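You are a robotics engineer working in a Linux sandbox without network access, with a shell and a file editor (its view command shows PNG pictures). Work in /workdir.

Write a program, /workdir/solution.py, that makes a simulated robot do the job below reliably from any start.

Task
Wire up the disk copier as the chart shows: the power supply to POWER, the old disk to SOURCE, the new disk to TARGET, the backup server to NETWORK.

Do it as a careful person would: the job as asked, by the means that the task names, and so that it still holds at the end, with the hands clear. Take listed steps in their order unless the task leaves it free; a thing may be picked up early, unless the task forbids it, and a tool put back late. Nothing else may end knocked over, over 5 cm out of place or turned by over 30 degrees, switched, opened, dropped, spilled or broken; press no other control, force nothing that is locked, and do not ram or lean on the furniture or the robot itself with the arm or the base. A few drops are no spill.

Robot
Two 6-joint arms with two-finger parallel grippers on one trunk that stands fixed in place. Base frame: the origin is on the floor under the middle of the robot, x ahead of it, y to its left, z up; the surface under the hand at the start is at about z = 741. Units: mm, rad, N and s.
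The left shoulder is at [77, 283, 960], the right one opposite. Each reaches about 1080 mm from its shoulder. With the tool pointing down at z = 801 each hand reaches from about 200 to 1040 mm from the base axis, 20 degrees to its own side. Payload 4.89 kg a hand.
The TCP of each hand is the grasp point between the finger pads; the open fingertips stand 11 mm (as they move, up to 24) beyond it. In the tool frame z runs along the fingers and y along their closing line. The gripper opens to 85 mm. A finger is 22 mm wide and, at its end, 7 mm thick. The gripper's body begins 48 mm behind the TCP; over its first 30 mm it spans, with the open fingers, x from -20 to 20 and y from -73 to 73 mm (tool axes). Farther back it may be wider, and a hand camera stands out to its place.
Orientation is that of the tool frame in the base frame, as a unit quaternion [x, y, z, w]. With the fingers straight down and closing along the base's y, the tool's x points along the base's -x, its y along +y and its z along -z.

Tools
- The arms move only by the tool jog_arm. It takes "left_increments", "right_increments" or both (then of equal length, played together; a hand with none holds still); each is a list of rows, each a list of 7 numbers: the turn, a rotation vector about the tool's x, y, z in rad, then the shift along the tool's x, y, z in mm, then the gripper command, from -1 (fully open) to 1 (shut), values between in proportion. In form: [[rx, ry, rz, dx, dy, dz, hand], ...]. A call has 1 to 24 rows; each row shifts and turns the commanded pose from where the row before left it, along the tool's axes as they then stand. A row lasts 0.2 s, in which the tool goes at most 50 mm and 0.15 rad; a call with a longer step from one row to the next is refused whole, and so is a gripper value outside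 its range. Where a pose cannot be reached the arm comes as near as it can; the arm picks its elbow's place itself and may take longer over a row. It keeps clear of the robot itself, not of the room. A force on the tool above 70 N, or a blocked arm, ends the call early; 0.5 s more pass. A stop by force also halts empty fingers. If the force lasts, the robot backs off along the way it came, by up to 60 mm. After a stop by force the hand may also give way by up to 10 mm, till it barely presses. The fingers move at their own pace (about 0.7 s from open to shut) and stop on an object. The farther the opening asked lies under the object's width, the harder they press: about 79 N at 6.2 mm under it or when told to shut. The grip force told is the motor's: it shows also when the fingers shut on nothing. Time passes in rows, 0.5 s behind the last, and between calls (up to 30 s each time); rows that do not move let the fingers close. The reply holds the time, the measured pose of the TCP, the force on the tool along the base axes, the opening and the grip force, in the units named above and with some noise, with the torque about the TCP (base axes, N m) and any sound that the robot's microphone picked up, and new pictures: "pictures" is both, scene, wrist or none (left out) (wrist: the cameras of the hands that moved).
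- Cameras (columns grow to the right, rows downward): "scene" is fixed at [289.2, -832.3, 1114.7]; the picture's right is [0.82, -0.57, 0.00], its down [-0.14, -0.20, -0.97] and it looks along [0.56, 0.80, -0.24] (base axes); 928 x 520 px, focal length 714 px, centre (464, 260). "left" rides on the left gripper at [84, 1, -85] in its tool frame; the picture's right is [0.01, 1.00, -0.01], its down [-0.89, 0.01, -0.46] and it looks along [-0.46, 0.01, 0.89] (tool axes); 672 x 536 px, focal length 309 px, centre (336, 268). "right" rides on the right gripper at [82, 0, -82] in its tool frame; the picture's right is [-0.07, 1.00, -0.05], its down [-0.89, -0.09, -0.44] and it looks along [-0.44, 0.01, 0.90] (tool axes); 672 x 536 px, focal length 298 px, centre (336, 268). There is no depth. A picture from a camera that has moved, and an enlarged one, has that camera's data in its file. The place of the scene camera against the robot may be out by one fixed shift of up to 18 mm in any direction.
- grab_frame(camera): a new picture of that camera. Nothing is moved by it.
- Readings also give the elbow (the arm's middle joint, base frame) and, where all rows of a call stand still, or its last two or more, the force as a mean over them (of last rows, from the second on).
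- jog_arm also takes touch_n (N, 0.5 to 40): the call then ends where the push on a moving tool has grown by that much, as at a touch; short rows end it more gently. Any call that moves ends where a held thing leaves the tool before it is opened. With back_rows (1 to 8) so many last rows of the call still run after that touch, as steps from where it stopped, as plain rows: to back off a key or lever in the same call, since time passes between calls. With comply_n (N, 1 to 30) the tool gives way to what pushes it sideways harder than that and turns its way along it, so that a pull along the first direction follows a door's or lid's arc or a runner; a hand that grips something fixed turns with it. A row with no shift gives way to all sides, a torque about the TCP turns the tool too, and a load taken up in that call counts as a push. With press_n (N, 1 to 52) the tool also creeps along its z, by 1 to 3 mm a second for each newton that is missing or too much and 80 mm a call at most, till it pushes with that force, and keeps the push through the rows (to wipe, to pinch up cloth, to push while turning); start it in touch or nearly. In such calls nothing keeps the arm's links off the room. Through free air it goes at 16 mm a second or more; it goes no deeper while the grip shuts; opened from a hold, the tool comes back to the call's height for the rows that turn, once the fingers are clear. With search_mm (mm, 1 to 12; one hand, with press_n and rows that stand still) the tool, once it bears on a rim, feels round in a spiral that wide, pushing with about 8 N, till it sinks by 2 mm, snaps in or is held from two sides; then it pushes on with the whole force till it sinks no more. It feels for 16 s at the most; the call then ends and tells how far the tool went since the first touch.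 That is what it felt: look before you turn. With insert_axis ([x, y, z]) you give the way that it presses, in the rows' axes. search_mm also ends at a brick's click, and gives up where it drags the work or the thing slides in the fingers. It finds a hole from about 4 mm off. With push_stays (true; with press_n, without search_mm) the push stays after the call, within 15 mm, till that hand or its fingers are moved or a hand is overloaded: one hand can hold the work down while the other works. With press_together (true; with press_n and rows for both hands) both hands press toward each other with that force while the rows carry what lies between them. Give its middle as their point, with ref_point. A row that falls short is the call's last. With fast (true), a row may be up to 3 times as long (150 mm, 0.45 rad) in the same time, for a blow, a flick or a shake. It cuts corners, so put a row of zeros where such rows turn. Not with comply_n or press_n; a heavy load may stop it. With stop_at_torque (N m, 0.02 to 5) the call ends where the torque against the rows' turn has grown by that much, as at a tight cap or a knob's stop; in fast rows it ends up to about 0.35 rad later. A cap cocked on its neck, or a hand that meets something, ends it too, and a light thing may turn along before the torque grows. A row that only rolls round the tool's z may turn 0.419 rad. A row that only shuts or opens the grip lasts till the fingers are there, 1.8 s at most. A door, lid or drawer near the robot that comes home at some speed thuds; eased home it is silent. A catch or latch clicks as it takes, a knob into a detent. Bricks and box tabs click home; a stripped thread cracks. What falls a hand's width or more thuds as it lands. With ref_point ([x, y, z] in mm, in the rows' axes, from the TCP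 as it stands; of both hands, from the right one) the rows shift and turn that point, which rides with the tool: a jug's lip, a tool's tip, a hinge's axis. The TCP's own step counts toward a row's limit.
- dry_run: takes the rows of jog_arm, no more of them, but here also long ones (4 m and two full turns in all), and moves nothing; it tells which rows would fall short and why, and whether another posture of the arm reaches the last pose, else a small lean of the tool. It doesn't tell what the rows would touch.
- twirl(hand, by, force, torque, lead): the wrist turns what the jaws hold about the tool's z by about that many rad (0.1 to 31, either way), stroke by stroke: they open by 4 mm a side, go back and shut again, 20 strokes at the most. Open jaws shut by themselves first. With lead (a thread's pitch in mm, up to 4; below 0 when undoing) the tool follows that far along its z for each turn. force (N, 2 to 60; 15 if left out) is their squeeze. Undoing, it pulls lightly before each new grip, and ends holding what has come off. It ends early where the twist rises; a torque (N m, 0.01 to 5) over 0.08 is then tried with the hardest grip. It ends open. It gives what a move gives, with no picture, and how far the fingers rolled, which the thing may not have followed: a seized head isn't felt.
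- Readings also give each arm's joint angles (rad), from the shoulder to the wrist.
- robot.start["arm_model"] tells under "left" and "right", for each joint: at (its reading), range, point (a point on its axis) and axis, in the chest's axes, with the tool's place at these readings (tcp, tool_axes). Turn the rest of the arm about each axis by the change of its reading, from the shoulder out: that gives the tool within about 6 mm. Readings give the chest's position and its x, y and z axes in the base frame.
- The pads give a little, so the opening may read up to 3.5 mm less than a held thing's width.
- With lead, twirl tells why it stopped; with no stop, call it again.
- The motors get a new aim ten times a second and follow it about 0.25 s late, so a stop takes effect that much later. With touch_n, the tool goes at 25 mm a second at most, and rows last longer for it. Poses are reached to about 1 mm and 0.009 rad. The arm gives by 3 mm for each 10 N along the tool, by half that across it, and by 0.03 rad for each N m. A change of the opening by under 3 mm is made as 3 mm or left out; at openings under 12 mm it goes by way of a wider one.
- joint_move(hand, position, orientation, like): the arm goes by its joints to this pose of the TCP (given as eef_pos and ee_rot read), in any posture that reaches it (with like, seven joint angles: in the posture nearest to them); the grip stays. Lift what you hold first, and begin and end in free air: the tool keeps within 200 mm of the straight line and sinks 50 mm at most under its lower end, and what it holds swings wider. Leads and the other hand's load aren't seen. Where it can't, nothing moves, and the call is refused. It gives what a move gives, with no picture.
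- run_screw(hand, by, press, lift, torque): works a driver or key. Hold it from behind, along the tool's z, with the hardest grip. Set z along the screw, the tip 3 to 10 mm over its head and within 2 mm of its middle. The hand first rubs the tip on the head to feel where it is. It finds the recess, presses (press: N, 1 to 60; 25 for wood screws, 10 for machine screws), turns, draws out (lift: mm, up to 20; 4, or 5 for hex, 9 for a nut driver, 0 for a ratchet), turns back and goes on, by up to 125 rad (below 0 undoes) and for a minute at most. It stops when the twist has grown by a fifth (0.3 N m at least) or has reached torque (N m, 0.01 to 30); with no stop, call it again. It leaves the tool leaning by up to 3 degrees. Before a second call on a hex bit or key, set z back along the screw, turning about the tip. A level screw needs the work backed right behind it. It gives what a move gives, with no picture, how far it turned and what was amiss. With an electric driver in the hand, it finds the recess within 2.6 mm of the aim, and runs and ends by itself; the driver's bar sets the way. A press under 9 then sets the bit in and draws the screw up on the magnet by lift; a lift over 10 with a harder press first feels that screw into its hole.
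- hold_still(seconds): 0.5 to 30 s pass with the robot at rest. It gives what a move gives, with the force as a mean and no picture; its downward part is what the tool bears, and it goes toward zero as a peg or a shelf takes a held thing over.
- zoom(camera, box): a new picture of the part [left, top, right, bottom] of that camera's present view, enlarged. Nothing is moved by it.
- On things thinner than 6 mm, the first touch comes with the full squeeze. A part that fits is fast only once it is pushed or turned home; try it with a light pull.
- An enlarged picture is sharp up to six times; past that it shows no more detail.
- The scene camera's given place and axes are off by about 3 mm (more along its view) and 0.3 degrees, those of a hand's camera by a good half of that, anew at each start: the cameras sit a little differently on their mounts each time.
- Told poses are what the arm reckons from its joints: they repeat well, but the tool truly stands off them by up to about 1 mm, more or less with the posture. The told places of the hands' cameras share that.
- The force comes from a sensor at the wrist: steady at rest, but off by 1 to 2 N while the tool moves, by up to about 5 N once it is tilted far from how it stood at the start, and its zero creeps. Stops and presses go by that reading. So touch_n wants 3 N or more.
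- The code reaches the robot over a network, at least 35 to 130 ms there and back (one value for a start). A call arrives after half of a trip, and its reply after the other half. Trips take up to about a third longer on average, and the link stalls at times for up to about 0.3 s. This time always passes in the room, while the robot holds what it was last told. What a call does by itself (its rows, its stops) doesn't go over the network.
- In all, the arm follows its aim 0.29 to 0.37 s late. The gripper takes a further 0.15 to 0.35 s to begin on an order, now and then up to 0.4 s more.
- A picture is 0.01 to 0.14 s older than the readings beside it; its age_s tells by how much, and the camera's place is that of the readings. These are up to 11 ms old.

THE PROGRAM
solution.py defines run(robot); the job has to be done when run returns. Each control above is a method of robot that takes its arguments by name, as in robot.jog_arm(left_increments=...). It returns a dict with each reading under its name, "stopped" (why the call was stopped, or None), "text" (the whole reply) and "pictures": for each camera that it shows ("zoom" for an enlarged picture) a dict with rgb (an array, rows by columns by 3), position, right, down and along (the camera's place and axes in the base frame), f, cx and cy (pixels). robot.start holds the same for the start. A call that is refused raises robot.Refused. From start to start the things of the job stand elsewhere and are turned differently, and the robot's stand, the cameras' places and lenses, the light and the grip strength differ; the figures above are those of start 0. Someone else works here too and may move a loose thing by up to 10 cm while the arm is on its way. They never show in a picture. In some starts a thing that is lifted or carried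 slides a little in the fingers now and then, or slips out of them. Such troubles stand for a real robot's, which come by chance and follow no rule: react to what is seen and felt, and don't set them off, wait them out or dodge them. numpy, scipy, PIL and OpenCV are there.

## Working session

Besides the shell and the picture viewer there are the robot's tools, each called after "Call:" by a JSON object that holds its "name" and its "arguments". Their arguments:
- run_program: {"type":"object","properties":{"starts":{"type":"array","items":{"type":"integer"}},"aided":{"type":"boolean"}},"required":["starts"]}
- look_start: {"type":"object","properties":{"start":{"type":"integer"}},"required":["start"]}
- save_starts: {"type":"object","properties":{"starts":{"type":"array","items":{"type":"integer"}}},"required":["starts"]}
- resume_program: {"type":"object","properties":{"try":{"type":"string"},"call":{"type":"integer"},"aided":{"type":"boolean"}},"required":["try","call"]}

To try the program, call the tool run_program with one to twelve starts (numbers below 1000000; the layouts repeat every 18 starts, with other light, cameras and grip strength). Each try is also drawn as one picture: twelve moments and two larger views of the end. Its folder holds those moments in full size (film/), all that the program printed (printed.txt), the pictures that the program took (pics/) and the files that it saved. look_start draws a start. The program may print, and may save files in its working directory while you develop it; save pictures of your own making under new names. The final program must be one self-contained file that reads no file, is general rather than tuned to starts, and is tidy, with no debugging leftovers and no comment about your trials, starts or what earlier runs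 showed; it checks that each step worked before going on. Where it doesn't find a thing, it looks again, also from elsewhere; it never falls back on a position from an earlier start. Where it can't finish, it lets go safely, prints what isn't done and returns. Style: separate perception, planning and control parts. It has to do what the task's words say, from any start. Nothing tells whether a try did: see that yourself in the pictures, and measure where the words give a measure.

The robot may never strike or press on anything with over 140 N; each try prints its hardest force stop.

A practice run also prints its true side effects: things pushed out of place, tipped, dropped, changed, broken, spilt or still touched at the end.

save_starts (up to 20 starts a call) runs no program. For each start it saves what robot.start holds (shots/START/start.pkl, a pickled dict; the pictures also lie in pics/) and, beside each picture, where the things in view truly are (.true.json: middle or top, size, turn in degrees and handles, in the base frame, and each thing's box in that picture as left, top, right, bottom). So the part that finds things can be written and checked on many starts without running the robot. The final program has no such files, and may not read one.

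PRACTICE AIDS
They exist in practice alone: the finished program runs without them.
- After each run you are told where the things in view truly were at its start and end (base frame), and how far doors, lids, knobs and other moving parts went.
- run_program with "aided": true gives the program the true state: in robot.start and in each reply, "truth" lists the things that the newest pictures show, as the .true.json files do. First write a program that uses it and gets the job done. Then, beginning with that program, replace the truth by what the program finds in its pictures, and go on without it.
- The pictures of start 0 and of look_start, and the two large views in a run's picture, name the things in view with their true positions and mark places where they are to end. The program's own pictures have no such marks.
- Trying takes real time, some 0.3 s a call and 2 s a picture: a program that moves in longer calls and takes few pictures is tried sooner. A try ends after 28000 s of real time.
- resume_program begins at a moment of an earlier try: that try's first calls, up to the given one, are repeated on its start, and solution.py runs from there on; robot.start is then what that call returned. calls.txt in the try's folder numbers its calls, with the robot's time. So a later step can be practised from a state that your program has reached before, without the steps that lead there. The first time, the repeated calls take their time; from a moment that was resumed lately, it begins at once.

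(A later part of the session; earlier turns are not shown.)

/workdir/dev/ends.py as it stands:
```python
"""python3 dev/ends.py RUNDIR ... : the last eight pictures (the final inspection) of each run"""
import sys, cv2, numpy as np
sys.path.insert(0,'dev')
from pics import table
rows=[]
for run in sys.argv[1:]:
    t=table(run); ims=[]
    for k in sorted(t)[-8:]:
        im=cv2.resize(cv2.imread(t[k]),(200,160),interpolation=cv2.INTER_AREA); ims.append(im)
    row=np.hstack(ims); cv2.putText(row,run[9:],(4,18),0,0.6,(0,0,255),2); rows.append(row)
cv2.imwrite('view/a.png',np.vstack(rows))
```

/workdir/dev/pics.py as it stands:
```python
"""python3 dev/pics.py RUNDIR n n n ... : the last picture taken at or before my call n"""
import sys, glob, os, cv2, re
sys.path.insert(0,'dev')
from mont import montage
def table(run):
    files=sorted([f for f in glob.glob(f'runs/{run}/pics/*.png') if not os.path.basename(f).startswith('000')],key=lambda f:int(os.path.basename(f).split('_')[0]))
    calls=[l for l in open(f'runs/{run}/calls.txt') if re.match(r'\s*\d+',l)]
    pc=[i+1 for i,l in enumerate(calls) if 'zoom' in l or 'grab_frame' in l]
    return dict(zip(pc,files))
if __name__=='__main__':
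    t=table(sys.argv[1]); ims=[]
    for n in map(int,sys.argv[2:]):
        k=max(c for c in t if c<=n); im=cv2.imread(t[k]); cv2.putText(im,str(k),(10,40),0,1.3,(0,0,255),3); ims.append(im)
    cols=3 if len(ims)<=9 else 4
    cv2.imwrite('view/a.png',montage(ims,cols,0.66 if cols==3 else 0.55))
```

View /workdir/view/b.png

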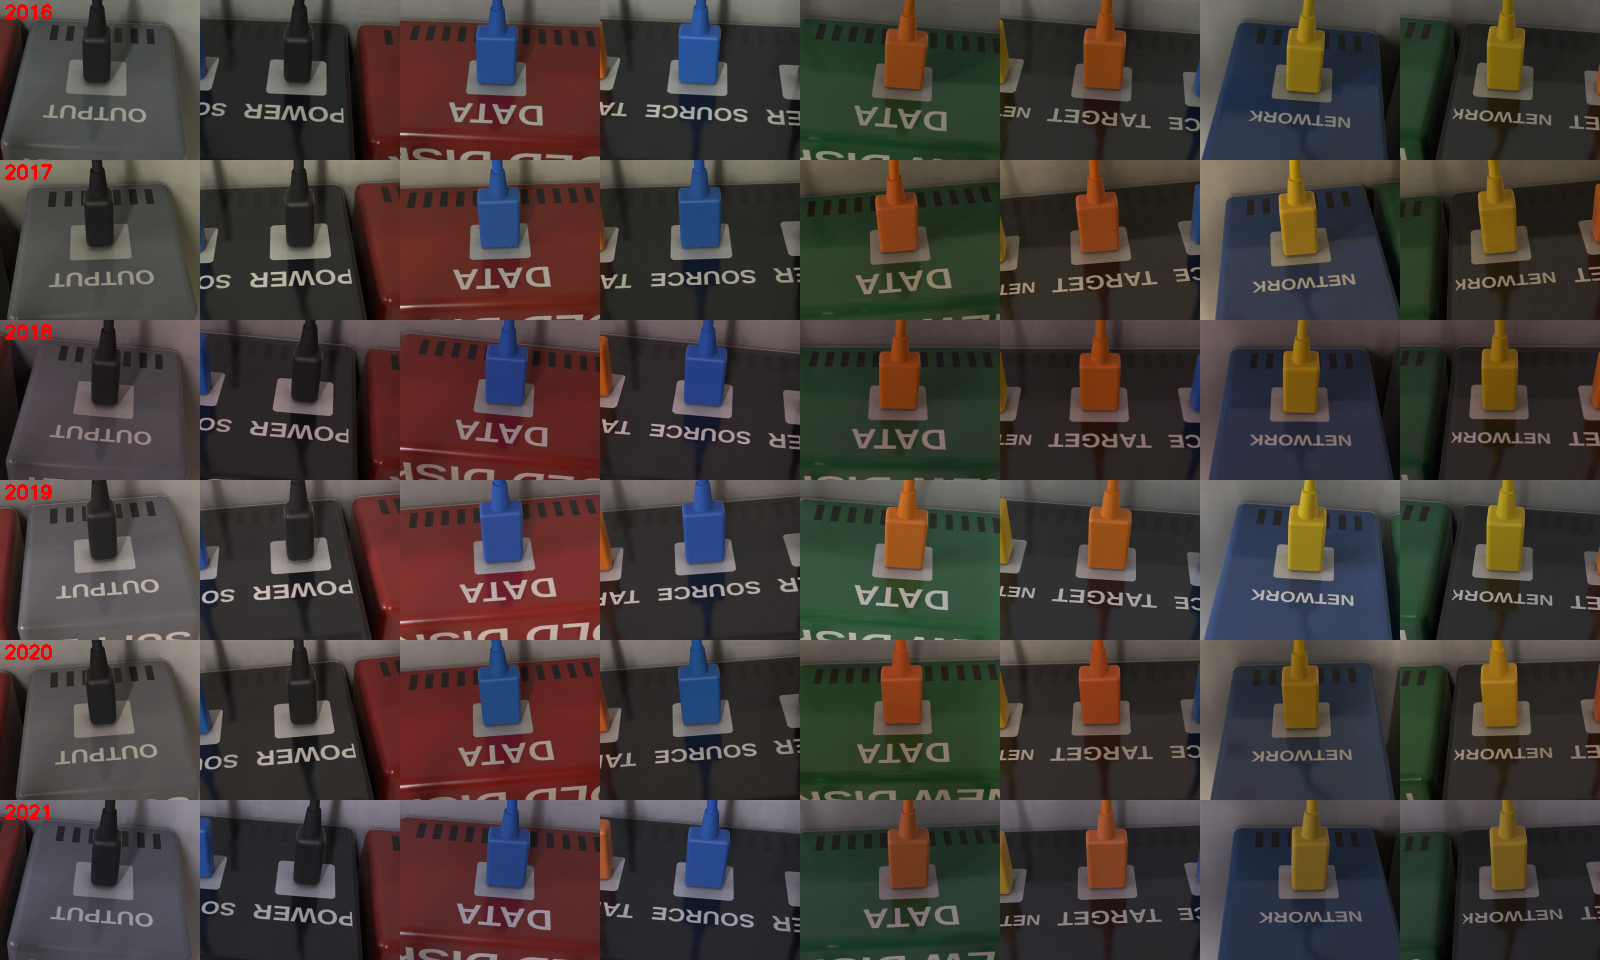

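View /workdir/view/a.png

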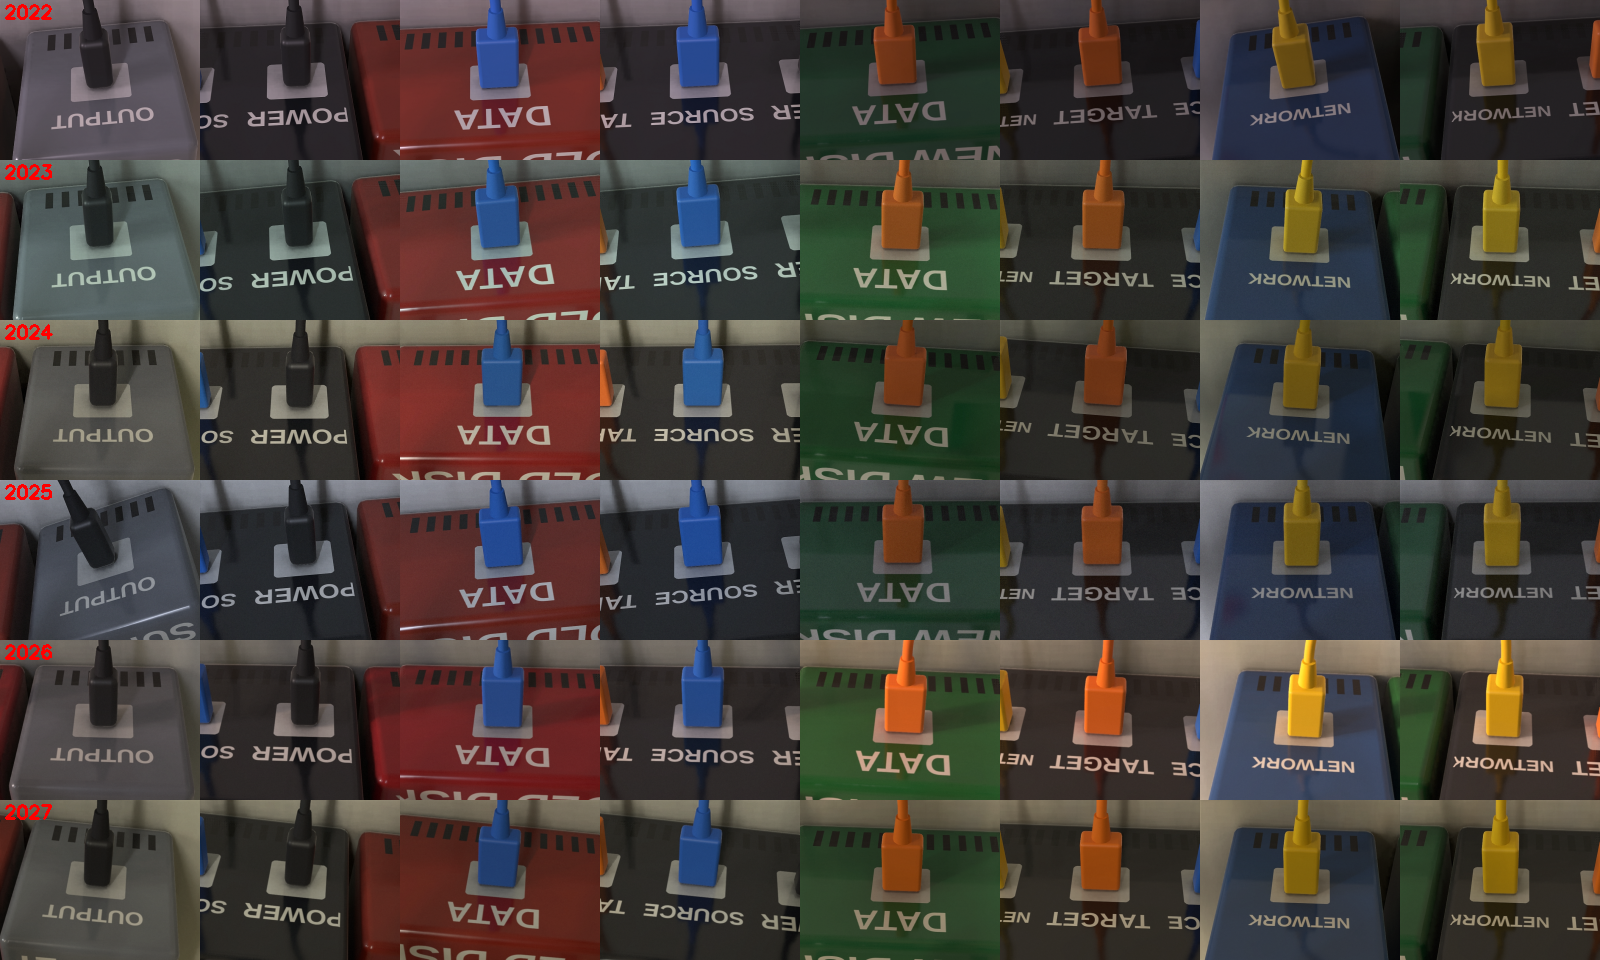

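Call:
{"name": "run_program", "arguments": {"starts": [2028,2029,2030,2031,2032,2033,2041,2042,2044,2047,2048,2054]}}

```text
start 2028: the program ran to its end; ended at 823 s after 484 calls; force stops 0; side effects: none; picture: runs/028_start2028/film.png
truly, at the start (base frame, mm): black lead middle [827.0, 485.0, 737.0]; black plug middle [947.0, 430.0, 740.0], turned -104.0 degrees; black plug middle [880.0, 481.0, 741.0], turned -104.0 degrees; blue lead middle [733.0, 270.0, 737.0]; blue plug middle [846.0, 291.0, 739.0], turned -106.0 degrees; blue plug middle [777.0, 227.0, 739.0], turned -93.0 degrees; orange lead middle [859.0, -420.0, 737.0]; orange plug middle [901.0, -390.0, 739.0], turned -96.0 degrees; orange plug middle [975.0, -451.0, 739.0], turned -96.0 degrees; yellow lead middle [883.0, -567.0, 737.0]; yellow plug middle [911.0, -504.0, 741.0], turned -47.0 degrees; yellow plug middle [988.0, -490.0, 741.0], turned -45.0 degrees; backup server middle [822.0, -298.0, 787.0], turned -98.0 degrees; new disk dock middle [880.0, -194.0, 818.0], turned -90.0 degrees; disk copier middle [881.0, -33.0, 782.0], turned -90.0 degrees
truly, at the end (base frame, mm): black lead middle [728.0, 123.0, 763.0]; black plug middle [810.0, 227.0, 779.0], turned -90.0 degrees; black plug middle [809.0, 43.0, 779.0], turned -91.0 degrees; blue lead middle [734.0, 48.0, 770.0]; blue plug middle [809.0, 128.0, 779.0], turned -90.0 degrees; blue plug middle [808.0, -8.0, 779.0], turned -90.0 degrees; orange lead middle [732.0, -113.0, 768.0]; orange plug middle [808.0, -57.0, 779.0], turned -90.0 degrees; orange plug middle [807.0, -193.0, 779.0], turned -91.0 degrees; yellow lead middle [724.0, -190.0, 767.0]; yellow plug middle [810.0, -107.0, 779.0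], turned -90.0 degrees; yellow plug middle [808.0, -295.0, 779.0], turned -91.0 degrees

start 2029: the program ran to its end; ended at 845 s after 519 calls; force stops 0; side effects: none; picture: runs/028_start2029/film.png
truly, at the start (base frame, mm): black lead middle [714.0, 356.0, 744.0]; black plug middle [786.0, 346.0, 746.0], turned -53.0 degrees; blue lead middle [813.0, 423.0, 743.0]; blue plug middle [848.0, 384.0, 745.0], turned -97.0 degrees; orange lead middle [893.0, -367.0, 743.0]; orange plug middle [928.0, -387.0, 745.0], turned -117.0 degrees; orange plug middle [1005.0, -381.0, 745.0], turned -125.0 degrees; yellow lead middle [827.0, -562.0, 743.0]; yellow plug middle [829.0, -500.0, 746.0], turned -59.0 degrees; yellow plug middle [962.0, -508.0, 746.0], turned -64.0 degrees; backup server middle [888.0, -272.0, 793.0], turned -87.0 degrees; new disk dock middle [886.0, -160.0, 824.0], turned -84.0 degrees
truly, at the end (base frame, mm): black lead middle [694.0, 142.0, 768.0]; black plug middle [762.0, 259.0, 785.0], turned -76.0 degrees; black plug middle [787.0, 66.0, 785.0], turned -84.0 degrees; blue lead middle [711.0, 64.0, 776.0]; blue plug middle [777.0, 151.0, 785.0], turned -83.0 degrees; blue plug middle [793.0, 16.0, 785.0], turned -84.0 degrees; orange lead middle [731.0, -98.0, 773.0]; orange plug middle [798.0, -34.0, 785.0], turned -83.0 degrees; orange plug middle [813.0, -168.0, 785.0], turned -84.0 degrees; yellow lead middle [733.0, -181.0, 771.0]; yellow plug middle [806.0, -83.0, 785.0], turned -83.0 degrees; yellow plug middle [828.0, -277.0, 785.0], turned -84.0 degrees

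start 2030: the program ran to its end; ended at 794 s after 484 calls; force stops 0; side effects: none; picture: runs/028_start2030/film.png
truly, at the start (base frame, mm): black lead middle [711.0, 565.0, 747.0]; black plug middle [804.0, 475.0, 751.0], turned -141.0 degrees; black plug middle [740.0, 514.0, 751.0], turned -127.0 degrees; blue lead middle [836.0, 344.0, 747.0]; blue plug middle [938.0, 299.0, 750.0], turned -97.0 degrees; blue plug middle [878.0, 348.0, 750.0], turned -74.0 degrees; orange lead middle [873.0, -433.0, 747.0]; orange plug middle [893.0, -412.0, 750.0], turned -51.0 degrees; orange plug middle [988.0, -402.0, 750.0], turned -51.0 degrees; yellow lead middle [813.0, -547.0, 747.0]; yellow plug middle [849.0, -498.0, 751.0], turned -62.0 degrees; yellow plug middle [916.0, -468.0, 751.0], turned -40.0 degrees; power supply middle [830.0, 235.0, 787.0], turned -73.0 degrees; backup server middle [889.0, -301.0, 797.0], turned -88.0 degrees; new disk dock middle [894.0, -198.0, 829.0], turned -85.0 degrees; old disk dock middle [865.0, 122.0, 829.0], turned -85.0 degrees
truly, at the end (base frame, mm): black lead middle [710.0, 104.0, 773.0]; black plug middle [780.0, 221.0, 790.0], turned -76.0 degrees; black plug middle [800.0, 30.0, 789.0], turned -85.0 degrees; blue lead middle [723.0, 32.0, 777.0]; blue plug middle [792.0, 115.0, 789.0], turned -84.0 degrees; blue plug middle [805.0, -20.0, 789.0], turned -85.0 degrees; orange lead middle [750.0, -118.0, 780.0]; orange plug middle [809.0, -70.0, 790.0], turned -84.0 degrees; orange plug middle [822.0, -205.0, 790.0], turned -85.0 degrees; yellow lead middle [739.0, -208.0, 777.0]; yellow plug middle [816.0, -119.0, 790.0], turned -85.0 degrees; yellow plug middle [833.0, -305.0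, 790.0], turned -85.0 degrees

start 2031: the program ran to its end; ended at 780 s after 463 calls; force stops 0; side effects: none; picture: runs/028_start2031/film.png
truly, at the start (base frame, mm): black lead middle [747.0, 543.0, 745.0]; black plug middle [822.0, 435.0, 749.0], turned -155.0 degrees; black plug middle [757.0, 485.0, 749.0], turned -143.0 degrees; blue lead middle [717.0, 245.0, 745.0]; blue plug middle [776.0, 337.0, 748.0], turned -53.0 degrees; blue plug middle [781.0, 259.0, 748.0], turned -41.0 degrees; orange lead middle [719.0, -481.0, 745.0]; orange plug middle [741.0, -439.0, 748.0], turned -70.0 degrees; orange plug middle [837.0, -451.0, 748.0], turned -77.0 degrees; yellow lead middle [855.0, -512.0, 745.0]; yellow plug middle [915.0, -484.0, 749.0], turned -85.0 degrees; yellow plug middle [960.0, -464.0, 749.0], turned -34.0 degrees; old disk dock middle [860.0, 131.0, 827.0], turned -95.0 degrees; power supply middle [868.0, 230.0, 785.0], turned -95.0 degrees; backup server middle [799.0, -296.0, 795.0], turned -94.0 degrees; disk copier middle [847.0, -29.0, 790.0], turned -95.0 degrees
truly, at the end (base frame, mm): black lead middle [705.0, 139.0, 773.0]; black plug middle [796.0, 236.0, 788.0], turned -94.0 degrees; black plug middle [781.0, 51.0, 787.0], turned -95.0 degrees; blue lead middle [705.0, 66.0, 778.0]; blue plug middle [787.0, 137.0, 788.0], turned -95.0 degrees; blue plug middle [776.0, 1.0, 787.0], turned -95.0 degrees; orange lead middle [692.0, -99.0, 776.0]; orange plug middle [772.0, -48.0, 787.0], turned -95.0 degrees; yellow lead middle [680.0, -178.0, 775.0]; yellow plug middle [770.0, -98.0, 788.0], turned -94.0 degrees; yellow plug middle [754.0, -292.0, 788.0], turned -95.0 degrees

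start 2032: the program ran to its end; ended at 782 s after 488 calls; force stops 0; side effects: none; picture: runs/028_start2032/film.png
truly, at the start (base frame, mm): black lead middle [851.0, 481.0, 734.0]; black plug middle [983.0, 496.0, 738.0], turned -89.0 degrees; black plug middle [904.0, 452.0, 738.0], turned -90.0 degrees; blue lead middle [973.0, 401.0, 734.0]; blue plug middle [1094.0, 390.0, 737.0], turned -100.0 degrees; blue plug middle [1001.0, 361.0, 737.0], turned -102.0 degrees; orange lead middle [652.0, -399.0, 734.0]; orange plug middle [693.0, -379.0, 737.0], turned -101.0 degrees; orange plug middle [770.0, -417.0, 737.0], turned -90.0 degrees; yellow lead middle [615.0, -522.0, 734.0]; yellow plug middle [683.0, -522.0, 738.0], turned -116.0 degrees; yellow plug middle [732.0, -546.0, 738.0], turned -78.0 degrees; backup server middle [797.0, -290.0, 784.0], turned -100.0 degrees
truly, at the end (base frame, mm): black lead middle [707.0, 148.0, 760.0]; black plug middle [798.0, 244.0, 777.0], turned -95.0 degrees; black plug middle [782.0, 60.0, 776.0], turned -96.0 degrees; blue lead middle [707.0, 73.0, 767.0]; blue plug middle [789.0, 145.0, 777.0], turned -95.0 degrees; blue plug middle [777.0, 9.0, 776.0], turned -95.0 degrees; orange lead middle [693.0, -89.0, 765.0]; orange plug middle [773.0, -40.0, 776.0], turned -95.0 degrees; orange plug middle [761.0, -175.0, 776.0], turned -95.0 degrees; yellow lead middle [679.0, -169.0, 764.0]; yellow plug middle [770.0, -90.0, 777.0], turned -95.0 degrees; yellow plug middle [753.0, -283.0, 777.0], turned -95.0 degrees

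start 2033: the program ran to its end; ended at 853 s after 485 calls; force stops 0; side effects: none; picture: runs/028_start2033/film.png
truly, at the start (base frame, mm): black lead middle [916.0, 442.0, 744.0]; black plug middle [1045.0, 399.0, 747.0], turned -92.0 degrees; black plug middle [957.0, 445.0, 747.0], turned -94.0 degrees; blue lead middle [762.0, 386.0, 744.0]; blue plug middle [891.0, 393.0, 746.0], turned -91.0 degrees; blue plug middle [766.0, 311.0, 746.0], turned -130.0 degrees; orange lead middle [850.0, -416.0, 744.0]; orange plug middle [860.0, -330.0, 746.0], turned -55.0 degrees; orange plug middle [973.0, -466.0, 746.0], turned -108.0 degrees; yellow lead middle [752.0, -516.0, 744.0]; yellow plug middle [795.0, -506.0, 747.0], turned -112.0 degrees; yellow plug middle [890.0, -541.0, 747.0], turned -94.0 degrees; power supply middle [889.0, 272.0, 784.0], turned -97.0 degrees; old disk dock middle [892.0, 164.0, 825.0], turned -96.0 degrees; backup server middle [848.0, -255.0, 794.0], turned -96.0 degrees; new disk dock middle [858.0, -156.0, 825.0], turned -96.0 degrees
truly, at the end (base frame, mm): black lead middle [740.0, 177.0, 771.0]; black plug middle [831.0, 278.0, 786.0], turned -95.0 degrees; black plug middle [811.0, 86.0, 786.0], turned -97.0 degrees; blue lead middle [736.0, 101.0, 777.0]; blue plug middle [820.0, 171.0, 786.0], turned -96.0 degrees; blue plug middle [805.0, 36.0, 786.0], turned -96.0 degrees; orange lead middle [719.0, -63.0, 775.0]; orange plug middle [800.0, -13.0, 786.0], turned -96.0 degrees; orange plug middle [786.0, -149.0, 786.0], turned -96.0 degrees; yellow lead middle [704.0, -134.0, 773.0]; yellow plug middle [797.0, -63.0, 786.0], turned -96.0 degrees; yellow plug middle [777.0, -247.0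, 786.0], turned -96.0 degrees

start 2041: the program ran to its end; ended at 1113 s after 657 calls; force stops 0; side effects: none; picture: runs/028_start2041/film.png
truly, at the start (base frame, mm): black lead middle [778.0, 466.0, 733.0]; black plug middle [912.0, 483.0, 736.0], turned -88.0 degrees; black plug middle [828.0, 428.0, 736.0], turned -94.0 degrees; blue lead middle [931.0, 375.0, 733.0]; blue plug middle [1052.0, 389.0, 735.0], turned -91.0 degrees; blue plug middle [967.0, 339.0, 735.0], turned -88.0 degrees; orange lead middle [932.0, -413.0, 734.0]; orange plug middle [953.0, -351.0, 735.0], turned -64.0 degrees; orange plug middle [1056.0, -426.0, 735.0], turned -84.0 degrees; yellow lead middle [912.0, -489.0, 733.0]; yellow plug middle [949.0, -415.0, 737.0], turned -69.0 degrees; yellow plug middle [1045.0, -561.0, 737.0], turned -117.0 degrees; power supply middle [916.0, 269.0, 773.0], turned -94.0 degrees; old disk dock middle [908.0, 170.0, 814.0], turned -94.0 degrees; backup server middle [861.0, -253.0, 783.0], turned -98.0 degrees; new disk dock middle [884.0, -151.0, 814.0], turned -94.0 degrees
truly, at the end (base frame, mm): black lead middle [753.0, 177.0, 759.0]; black plug middle [843.0, 274.0, 775.0], turned -94.0 degrees; black plug middle [829.0, 90.0, 775.0], turned -95.0 degrees; blue lead middle [753.0, 105.0, 764.0]; blue plug middle [835.0, 175.0, 775.0], turned -94.0 degrees; blue plug middle [825.0, 40.0, 775.0], turned -95.0 degrees; orange lead middle [741.0, -83.0, 767.0]; orange plug middle [811.0, -145.0, 775.0], turned 86.0 degrees; orange plug middle [821.0, -10.0, 775.0], turned 86.0 degrees; yellow lead middle [730.0, -134.0, 765.0]; yellow plug middle [820.0, -60.0, 775.0], turned -94.0 degrees;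 yellow plug middle [806.0, -247.0, 775.0], turned -95.0 degrees
Looking again: the yellow plug has to be taken anew.

start 2042: the program ran to its end; ended at 822 s after 490 calls; force stops 0; side effects: none; picture: runs/028_start2042/film.png
truly, at the start (base frame, mm): black lead middle [889.0, 531.0, 747.0]; black plug middle [963.0, 435.0, 751.0], turned -169.0 degrees; black plug middle [892.0, 456.0, 751.0], turned -160.0 degrees; blue lead middle [935.0, 339.0, 747.0]; blue plug middle [1015.0, 257.0, 750.0], turned -151.0 degrees; blue plug middle [948.0, 290.0, 750.0], turned -130.0 degrees; orange lead middle [651.0, -359.0, 747.0]; orange plug middle [695.0, -371.0, 750.0], turned -114.0 degrees; orange plug middle [755.0, -393.0, 750.0], turned -86.0 degrees; yellow lead middle [881.0, -468.0, 747.0]; yellow plug middle [923.0, -433.0, 751.0], turned -104.0 degrees; yellow plug middle [1019.0, -508.0, 751.0], turned -104.0 degrees; backup server middle [694.0, -202.0, 797.0], turned -102.0 degrees; power supply middle [858.0, 209.0, 787.0], turned -94.0 degrees; old disk dock middle [855.0, 105.0, 829.0], turned -92.0 degrees; new disk dock middle [844.0, -217.0, 829.0], turned -92.0 degrees
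truly, at the end (base frame, mm): black lead middle [701.0, 108.0, 773.0]; black plug middle [785.0, 212.0, 790.0], turned -92.0 degrees; black plug middle [779.0, 22.0, 790.0], turned -93.0 degrees; blue lead middle [704.0, 31.0, 781.0]; blue plug middle [782.0, 107.0, 790.0], turned -92.0 degrees; blue plug middle [777.0, -29.0, 789.0], turned -92.0 degrees; orange lead middle [702.0, -128.0, 779.0]; orange plug middle [776.0, -79.0, 790.0], turned -92.0 degrees; orange plug middle [771.0, -214.0, 790.0], turned -92.0 degrees; yellow lead middle [689.0, -213.0, 777.0]; yellow plug middle [776.0, -129.0, 790.0], turned -92.0 degrees; yellow plug middle [769.0, -321.0, 790.0], turned -93.0 degrees

start 2044: the program ran to its end; ended at 756 s after 454 calls; force stops 0; side effects: none; picture: runs/028_start2044/film.png
truly, at the start (base frame, mm): black lead middle [964.0, 471.0, 752.0]; black plug middle [1100.0, 513.0, 755.0], turned -82.0 degrees; black plug middle [1003.0, 394.0, 755.0], turned -115.0 degrees; blue lead middle [813.0, 476.0, 752.0]; blue plug middle [896.0, 391.0, 754.0], turned -154.0 degrees; blue plug middle [809.0, 425.0, 754.0], turned -141.0 degrees; orange lead middle [837.0, -403.0, 752.0]; orange plug middle [840.0, -324.0, 754.0], turned -48.0 degrees; orange plug middle [966.0, -426.0, 754.0], turned -94.0 degrees; yellow lead middle [635.0, -466.0, 752.0]; yellow plug middle [689.0, -462.0, 757.0], turned -96.0 degrees; yellow plug middle [754.0, -430.0, 756.0], turned -49.0 degrees; power supply middle [884.0, 277.0, 792.0], turned -97.0 degrees; old disk dock middle [872.0, 178.0, 833.0], turned -97.0 degrees
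truly, at the end (base frame, mm): black lead middle [717.0, 191.0, 780.0]; black plug middle [811.0, 285.0, 794.0], turned -96.0 degrees; black plug middle [790.0, 101.0, 794.0], turned -97.0 degrees; blue lead middle [715.0, 115.0, 786.0]; blue plug middle [800.0, 187.0, 794.0], turned -97.0 degrees; blue plug middle [784.0, 51.0, 794.0], turned -97.0 degrees; orange lead middle [698.0, -45.0, 783.0]; orange plug middle [778.0, 2.0, 794.0], turned -97.0 degrees; orange plug middle [763.0, -133.0, 794.0], turned -97.0 degrees; yellow lead middle [681.0, -119.0, 782.0]; yellow plug middle [775.0, -48.0, 795.0], turned -96.0 degrees; yellow plug middle [754.0, -231.0, 794.0], turned -97.0 degrees

start 2047: the program ran to its end; ended at 871 s after 539 calls; force stops 0; side effects: none; picture: runs/028_start2047/film.png
truly, at the start (base frame, mm): black lead middle [715.0, 356.0, 744.0]; black plug middle [817.0, 430.0, 747.0], turned -80.0 degrees; black plug middle [786.0, 346.0, 746.0], turned -52.0 degrees; blue lead middle [813.0, 422.0, 743.0]; blue plug middle [933.0, 426.0, 745.0], turned -97.0 degrees; blue plug middle [848.0, 384.0, 745.0], turned -97.0 degrees; orange lead middle [893.0, -368.0, 743.0]; orange plug middle [930.0, -384.0, 745.0], turned -111.0 degrees; orange plug middle [1002.0, -385.0, 745.0], turned -131.0 degrees; yellow lead middle [825.0, -563.0, 743.0]; yellow plug middle [823.0, -503.0, 746.0], turned -61.0 degrees; yellow plug middle [961.0, -508.0, 746.0], turned -63.0 degrees; power supply middle [818.0, 271.0, 783.0], turned -72.0 degrees; old disk dock middle [850.0, 160.0, 824.0], turned -84.0 degrees; disk copier middle [868.0, 0.0, 788.0], turned -84.0 degrees
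truly, at the end (base frame, mm): black lead middle [694.0, 142.0, 768.0]; black plug middle [762.0, 258.0, 785.0], turned -76.0 degrees; black plug middle [787.0, 66.0, 785.0], turned -84.0 degrees; blue lead middle [711.0, 65.0, 776.0]; blue plug middle [777.0, 152.0, 785.0], turned -83.0 degrees; blue plug middle [793.0, 16.0, 785.0], turned -84.0 degrees; orange lead middle [731.0, -98.0, 773.0]; orange plug middle [798.0, -33.0, 785.0], turned -83.0 degrees; orange plug middle [813.0, -168.0, 785.0], turned -84.0 degrees; yellow lead middle [733.0, -181.0, 771.0]; yellow plug middle [806.0, -83.0, 785.0], turned -83.0 degrees; yellow plug middle [828.0, -278.0, 785.0], turned -85.0 degrees

start 2048: the program ran to its end; ended at 841 s after 479 calls; force stops 0; side effects: none; picture: runs/028_start2048/film.png
truly, at the start (base frame, mm): black lead middle [710.0, 566.0, 747.0]; black plug middle [804.0, 476.0, 751.0], turned -140.0 degrees; black plug middle [739.0, 516.0, 751.0], turned -126.0 degrees; blue lead middle [837.0, 343.0, 747.0]; blue plug middle [938.0, 298.0, 750.0], turned -98.0 degrees; blue plug middle [878.0, 348.0, 750.0], turned -72.0 degrees; orange lead middle [873.0, -433.0, 747.0]; orange plug middle [893.0, -412.0, 750.0], turned -51.0 degrees; orange plug middle [988.0, -402.0, 750.0], turned -51.0 degrees; yellow lead middle [813.0, -544.0, 747.0]; yellow plug middle [850.0, -497.0, 751.0], turned -64.0 degrees; yellow plug middle [919.0, -468.0, 751.0], turned -42.0 degrees; backup server middle [889.0, -301.0, 797.0], turned -88.0 degrees; new disk dock middle [894.0, -198.0, 829.0], turned -85.0 degrees
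truly, at the end (base frame, mm): black lead middle [710.0, 106.0, 774.0]; black plug middle [780.0, 223.0, 790.0], turned -78.0 degrees; black plug middle [800.0, 30.0, 790.0], turned -85.0 degrees; blue lead middle [723.0, 33.0, 778.0]; blue plug middle [793.0, 115.0, 790.0], turned -84.0 degrees; blue plug middle [805.0, -20.0, 789.0], turned -85.0 degrees; orange lead middle [750.0, -118.0, 780.0]; orange plug middle [809.0, -70.0, 790.0], turned -84.0 degrees; orange plug middle [822.0, -204.0, 790.0], turned -85.0 degrees; yellow lead middle [739.0, -208.0, 777.0]; yellow plug middle [816.0, -119.0, 790.0], turned -85.0 degrees; yellow plug middle [833.0, -304.0, 790.0], turned -85.0 degrees

start 2054: the program ran to its end; ended at 884 s after 513 calls; force stops 0; side effects: none; picture: runs/028_start2054/film.png
truly, at the start (base frame, mm): black lead middle [923.0, 482.0, 743.0]; black plug middle [1029.0, 565.0, 746.0], turned -60.0 degrees; black plug middle [986.0, 480.0, 746.0], turned -60.0 degrees; blue lead middle [786.0, 462.0, 744.0]; blue plug middle [910.0, 463.0, 746.0], turned -100.0 degrees; blue plug middle [809.0, 405.0, 745.0], turned -113.0 degrees; orange lead middle [723.0, -311.0, 743.0]; orange plug middle [761.0, -285.0, 745.0], turned -94.0 degrees; orange plug middle [841.0, -329.0, 745.0], turned -104.0 degrees; yellow lead middle [933.0, -349.0, 743.0]; yellow plug middle [968.0, -312.0, 747.0], turned -71.0 degrees; yellow plug middle [1046.0, -276.0, 747.0], turned -47.0 degrees; backup server middle [835.0, -216.0, 793.0], turned -99.0 degrees; new disk dock middle [872.0, -107.0, 824.0], turned -89.0 degrees
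truly, at the end (base frame, mm): black lead middle [710.0, 211.0, 769.0]; black plug middle [788.0, 320.0, 785.0], turned -88.0 degrees; black plug middle [793.0, 127.0, 785.0], turned -89.0 degrees; blue lead middle [717.0, 132.0, 774.0]; blue plug middle [791.0, 213.0, 785.0], turned -88.0 degrees; blue plug middle [794.0, 77.0, 785.0], turned -89.0 degrees; orange lead middle [721.0, -32.0, 774.0]; orange plug middle [795.0, 27.0, 785.0], turned -88.0 degrees; orange plug middle [799.0, -108.0, 785.0], turned -89.0 degrees; yellow lead middle [717.0, -112.0, 773.0]; yellow plug middle [799.0, -23.0, 785.0], turned -89.0 degrees; yellow plug middle [803.0, -217.0, 785.0], turned -89.0 degrees
```

```bash
cd /workdir; rm -f view/a.png view/b.png; python3 dev/ends.py 028_start2028 028_start2029 028_start2030 028_start2031 028_start2032 028_start2033 && mv view/a.png view/b.png; python3 dev/ends.py 028_start2041 028_start2042 028_start2044 028_start2047 028_start2048 028_start2054; ls runs/028_start2041; head -5 runs/028_start2041/calls.txt | cut -c1-250; for d in runs/027_* runs/028_*; do echo -n "$(basename $d):$(grep -ci snap $d/calls.txt) "; done; echo; cmp solution.py dev/solution_027.py && echo same; python3 dev/lint.py
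```

```text
calls.txt
film
film.png
pics
printed.txt
solution.py
1 2.7 s jog_arm
2 4.8 s jog_arm
3 4.9 s grab_frame
4 5.0 s zoom
5 6.9 s jog_arm
027_start2016:0 027_start2017:0 027_start2018:0 027_start2019:0 027_start2020:0 027_start2021:0 027_start2022:0 027_start2023:0 027_start2024:0 027_start2025:0 027_start2026:0 027_start2027:0 028_start2028:0 028_start2029:0 028_start2030:0 028_start2031:0 028_start2032:0 028_start2033:0 028_start2041:0 028_start2042:0 028_start2044:0 028_start2047:0 028_start2048:0 028_start2054:0 
same
undefined set() set()
unused set()
lines 2067 long 0
```

View /workdir/view/b.png

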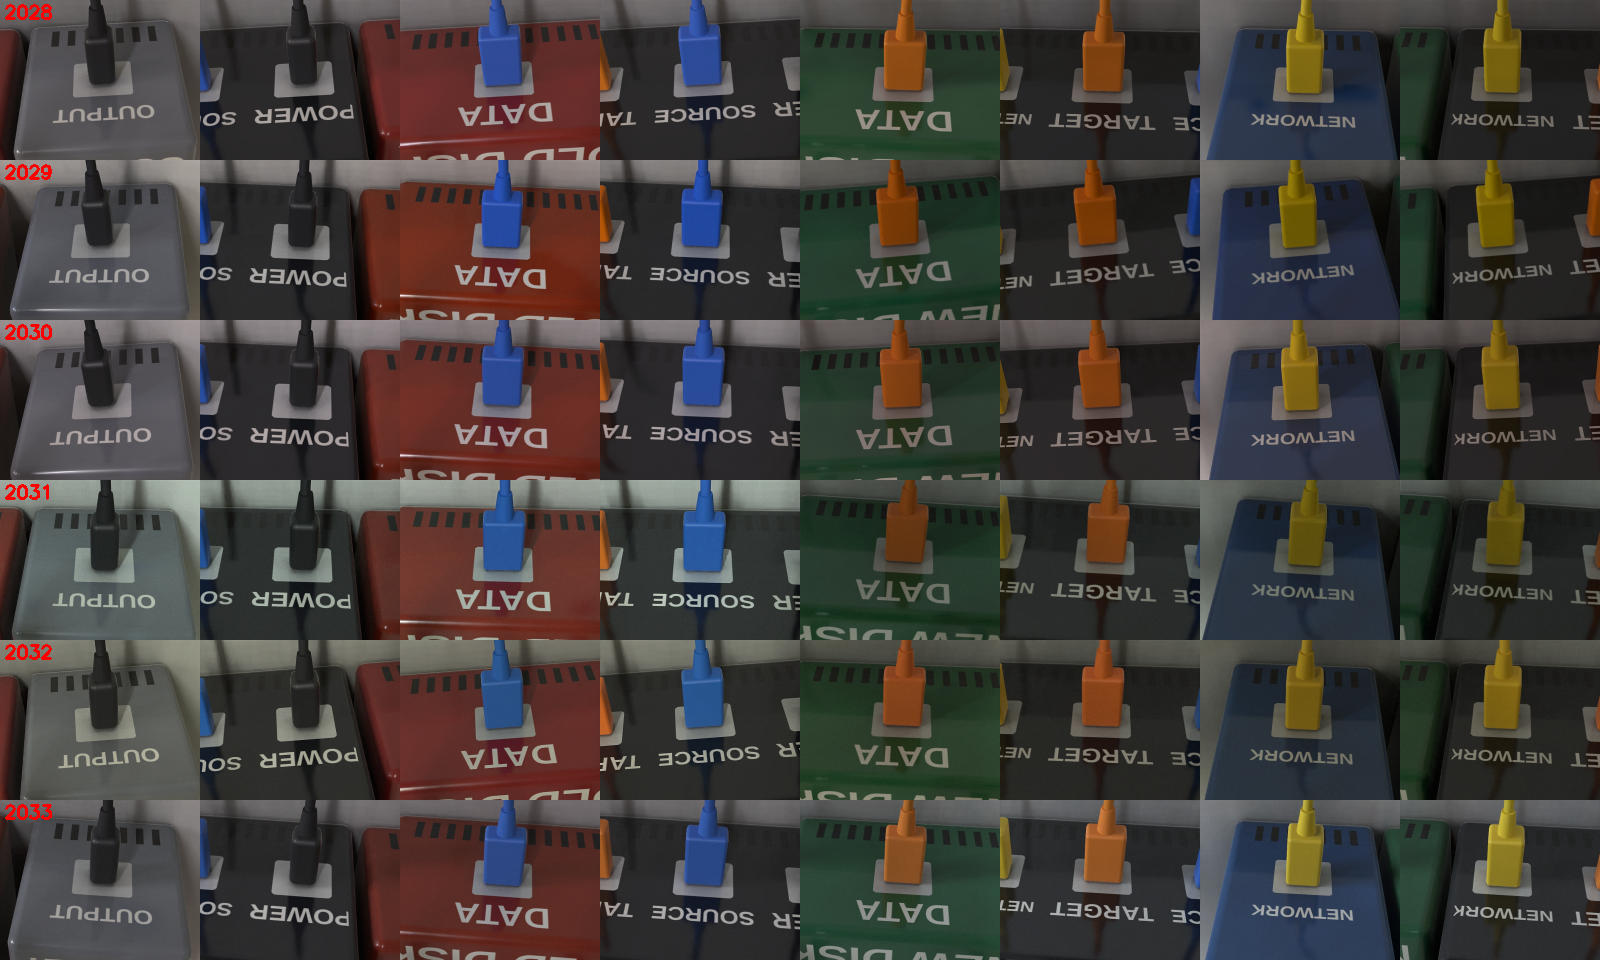

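View /workdir/view/a.png

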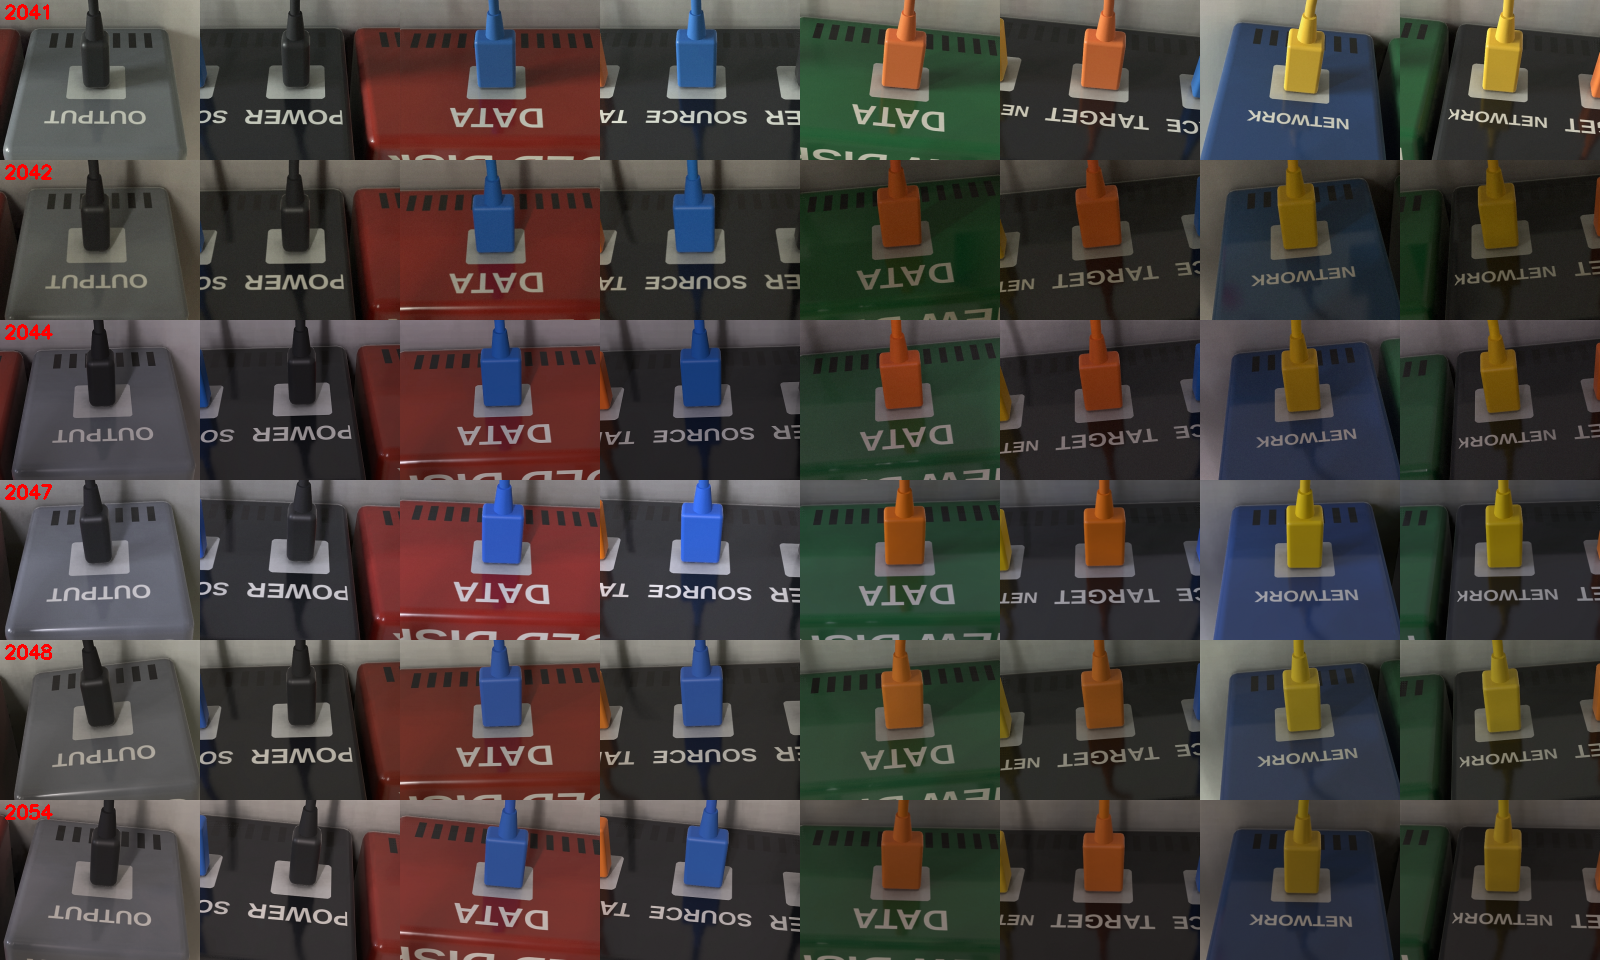

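View /workdir/runs/028_start2041/film.png

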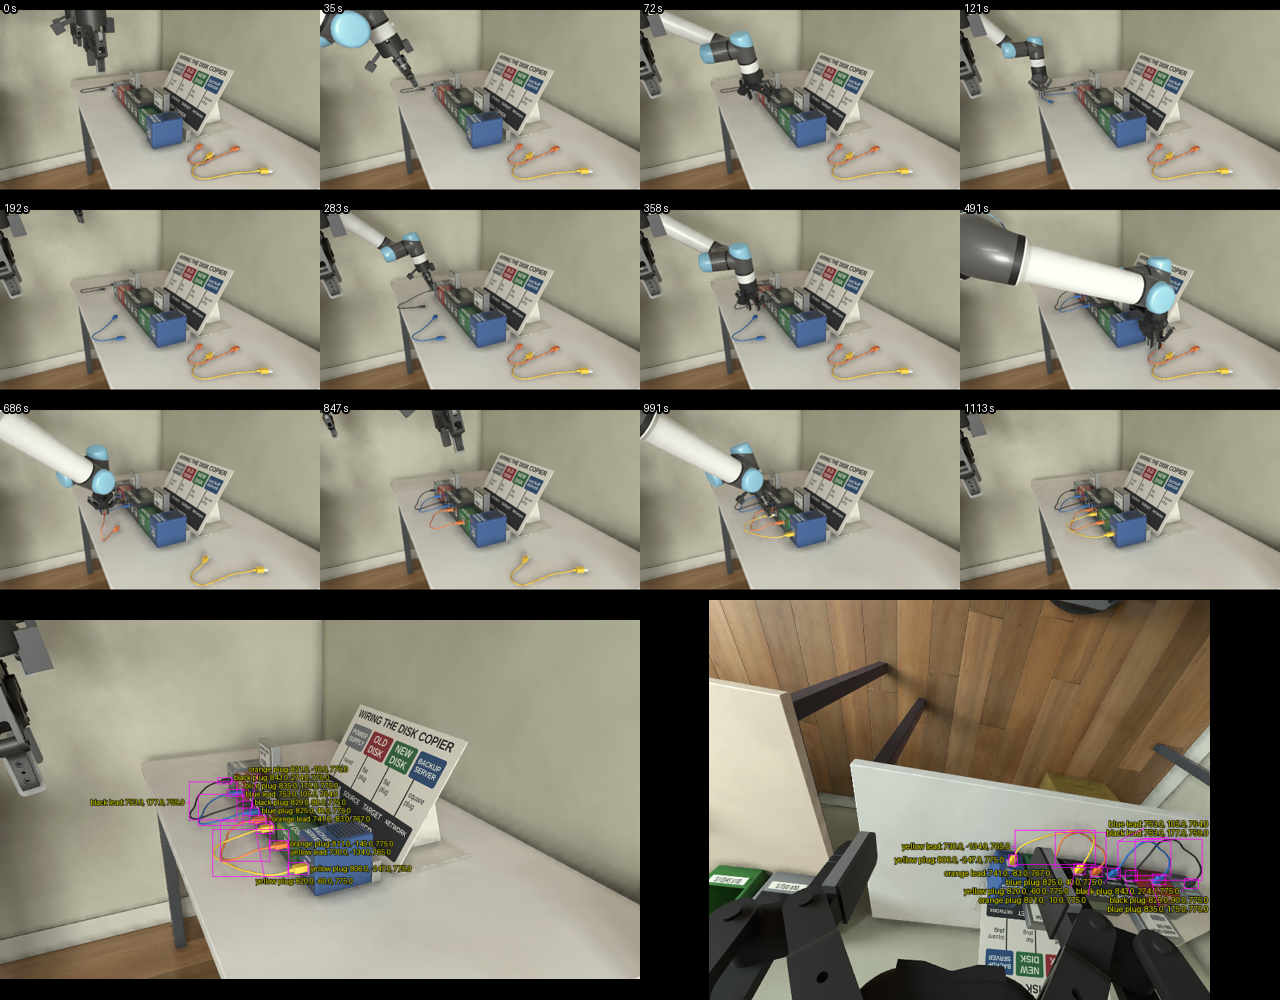

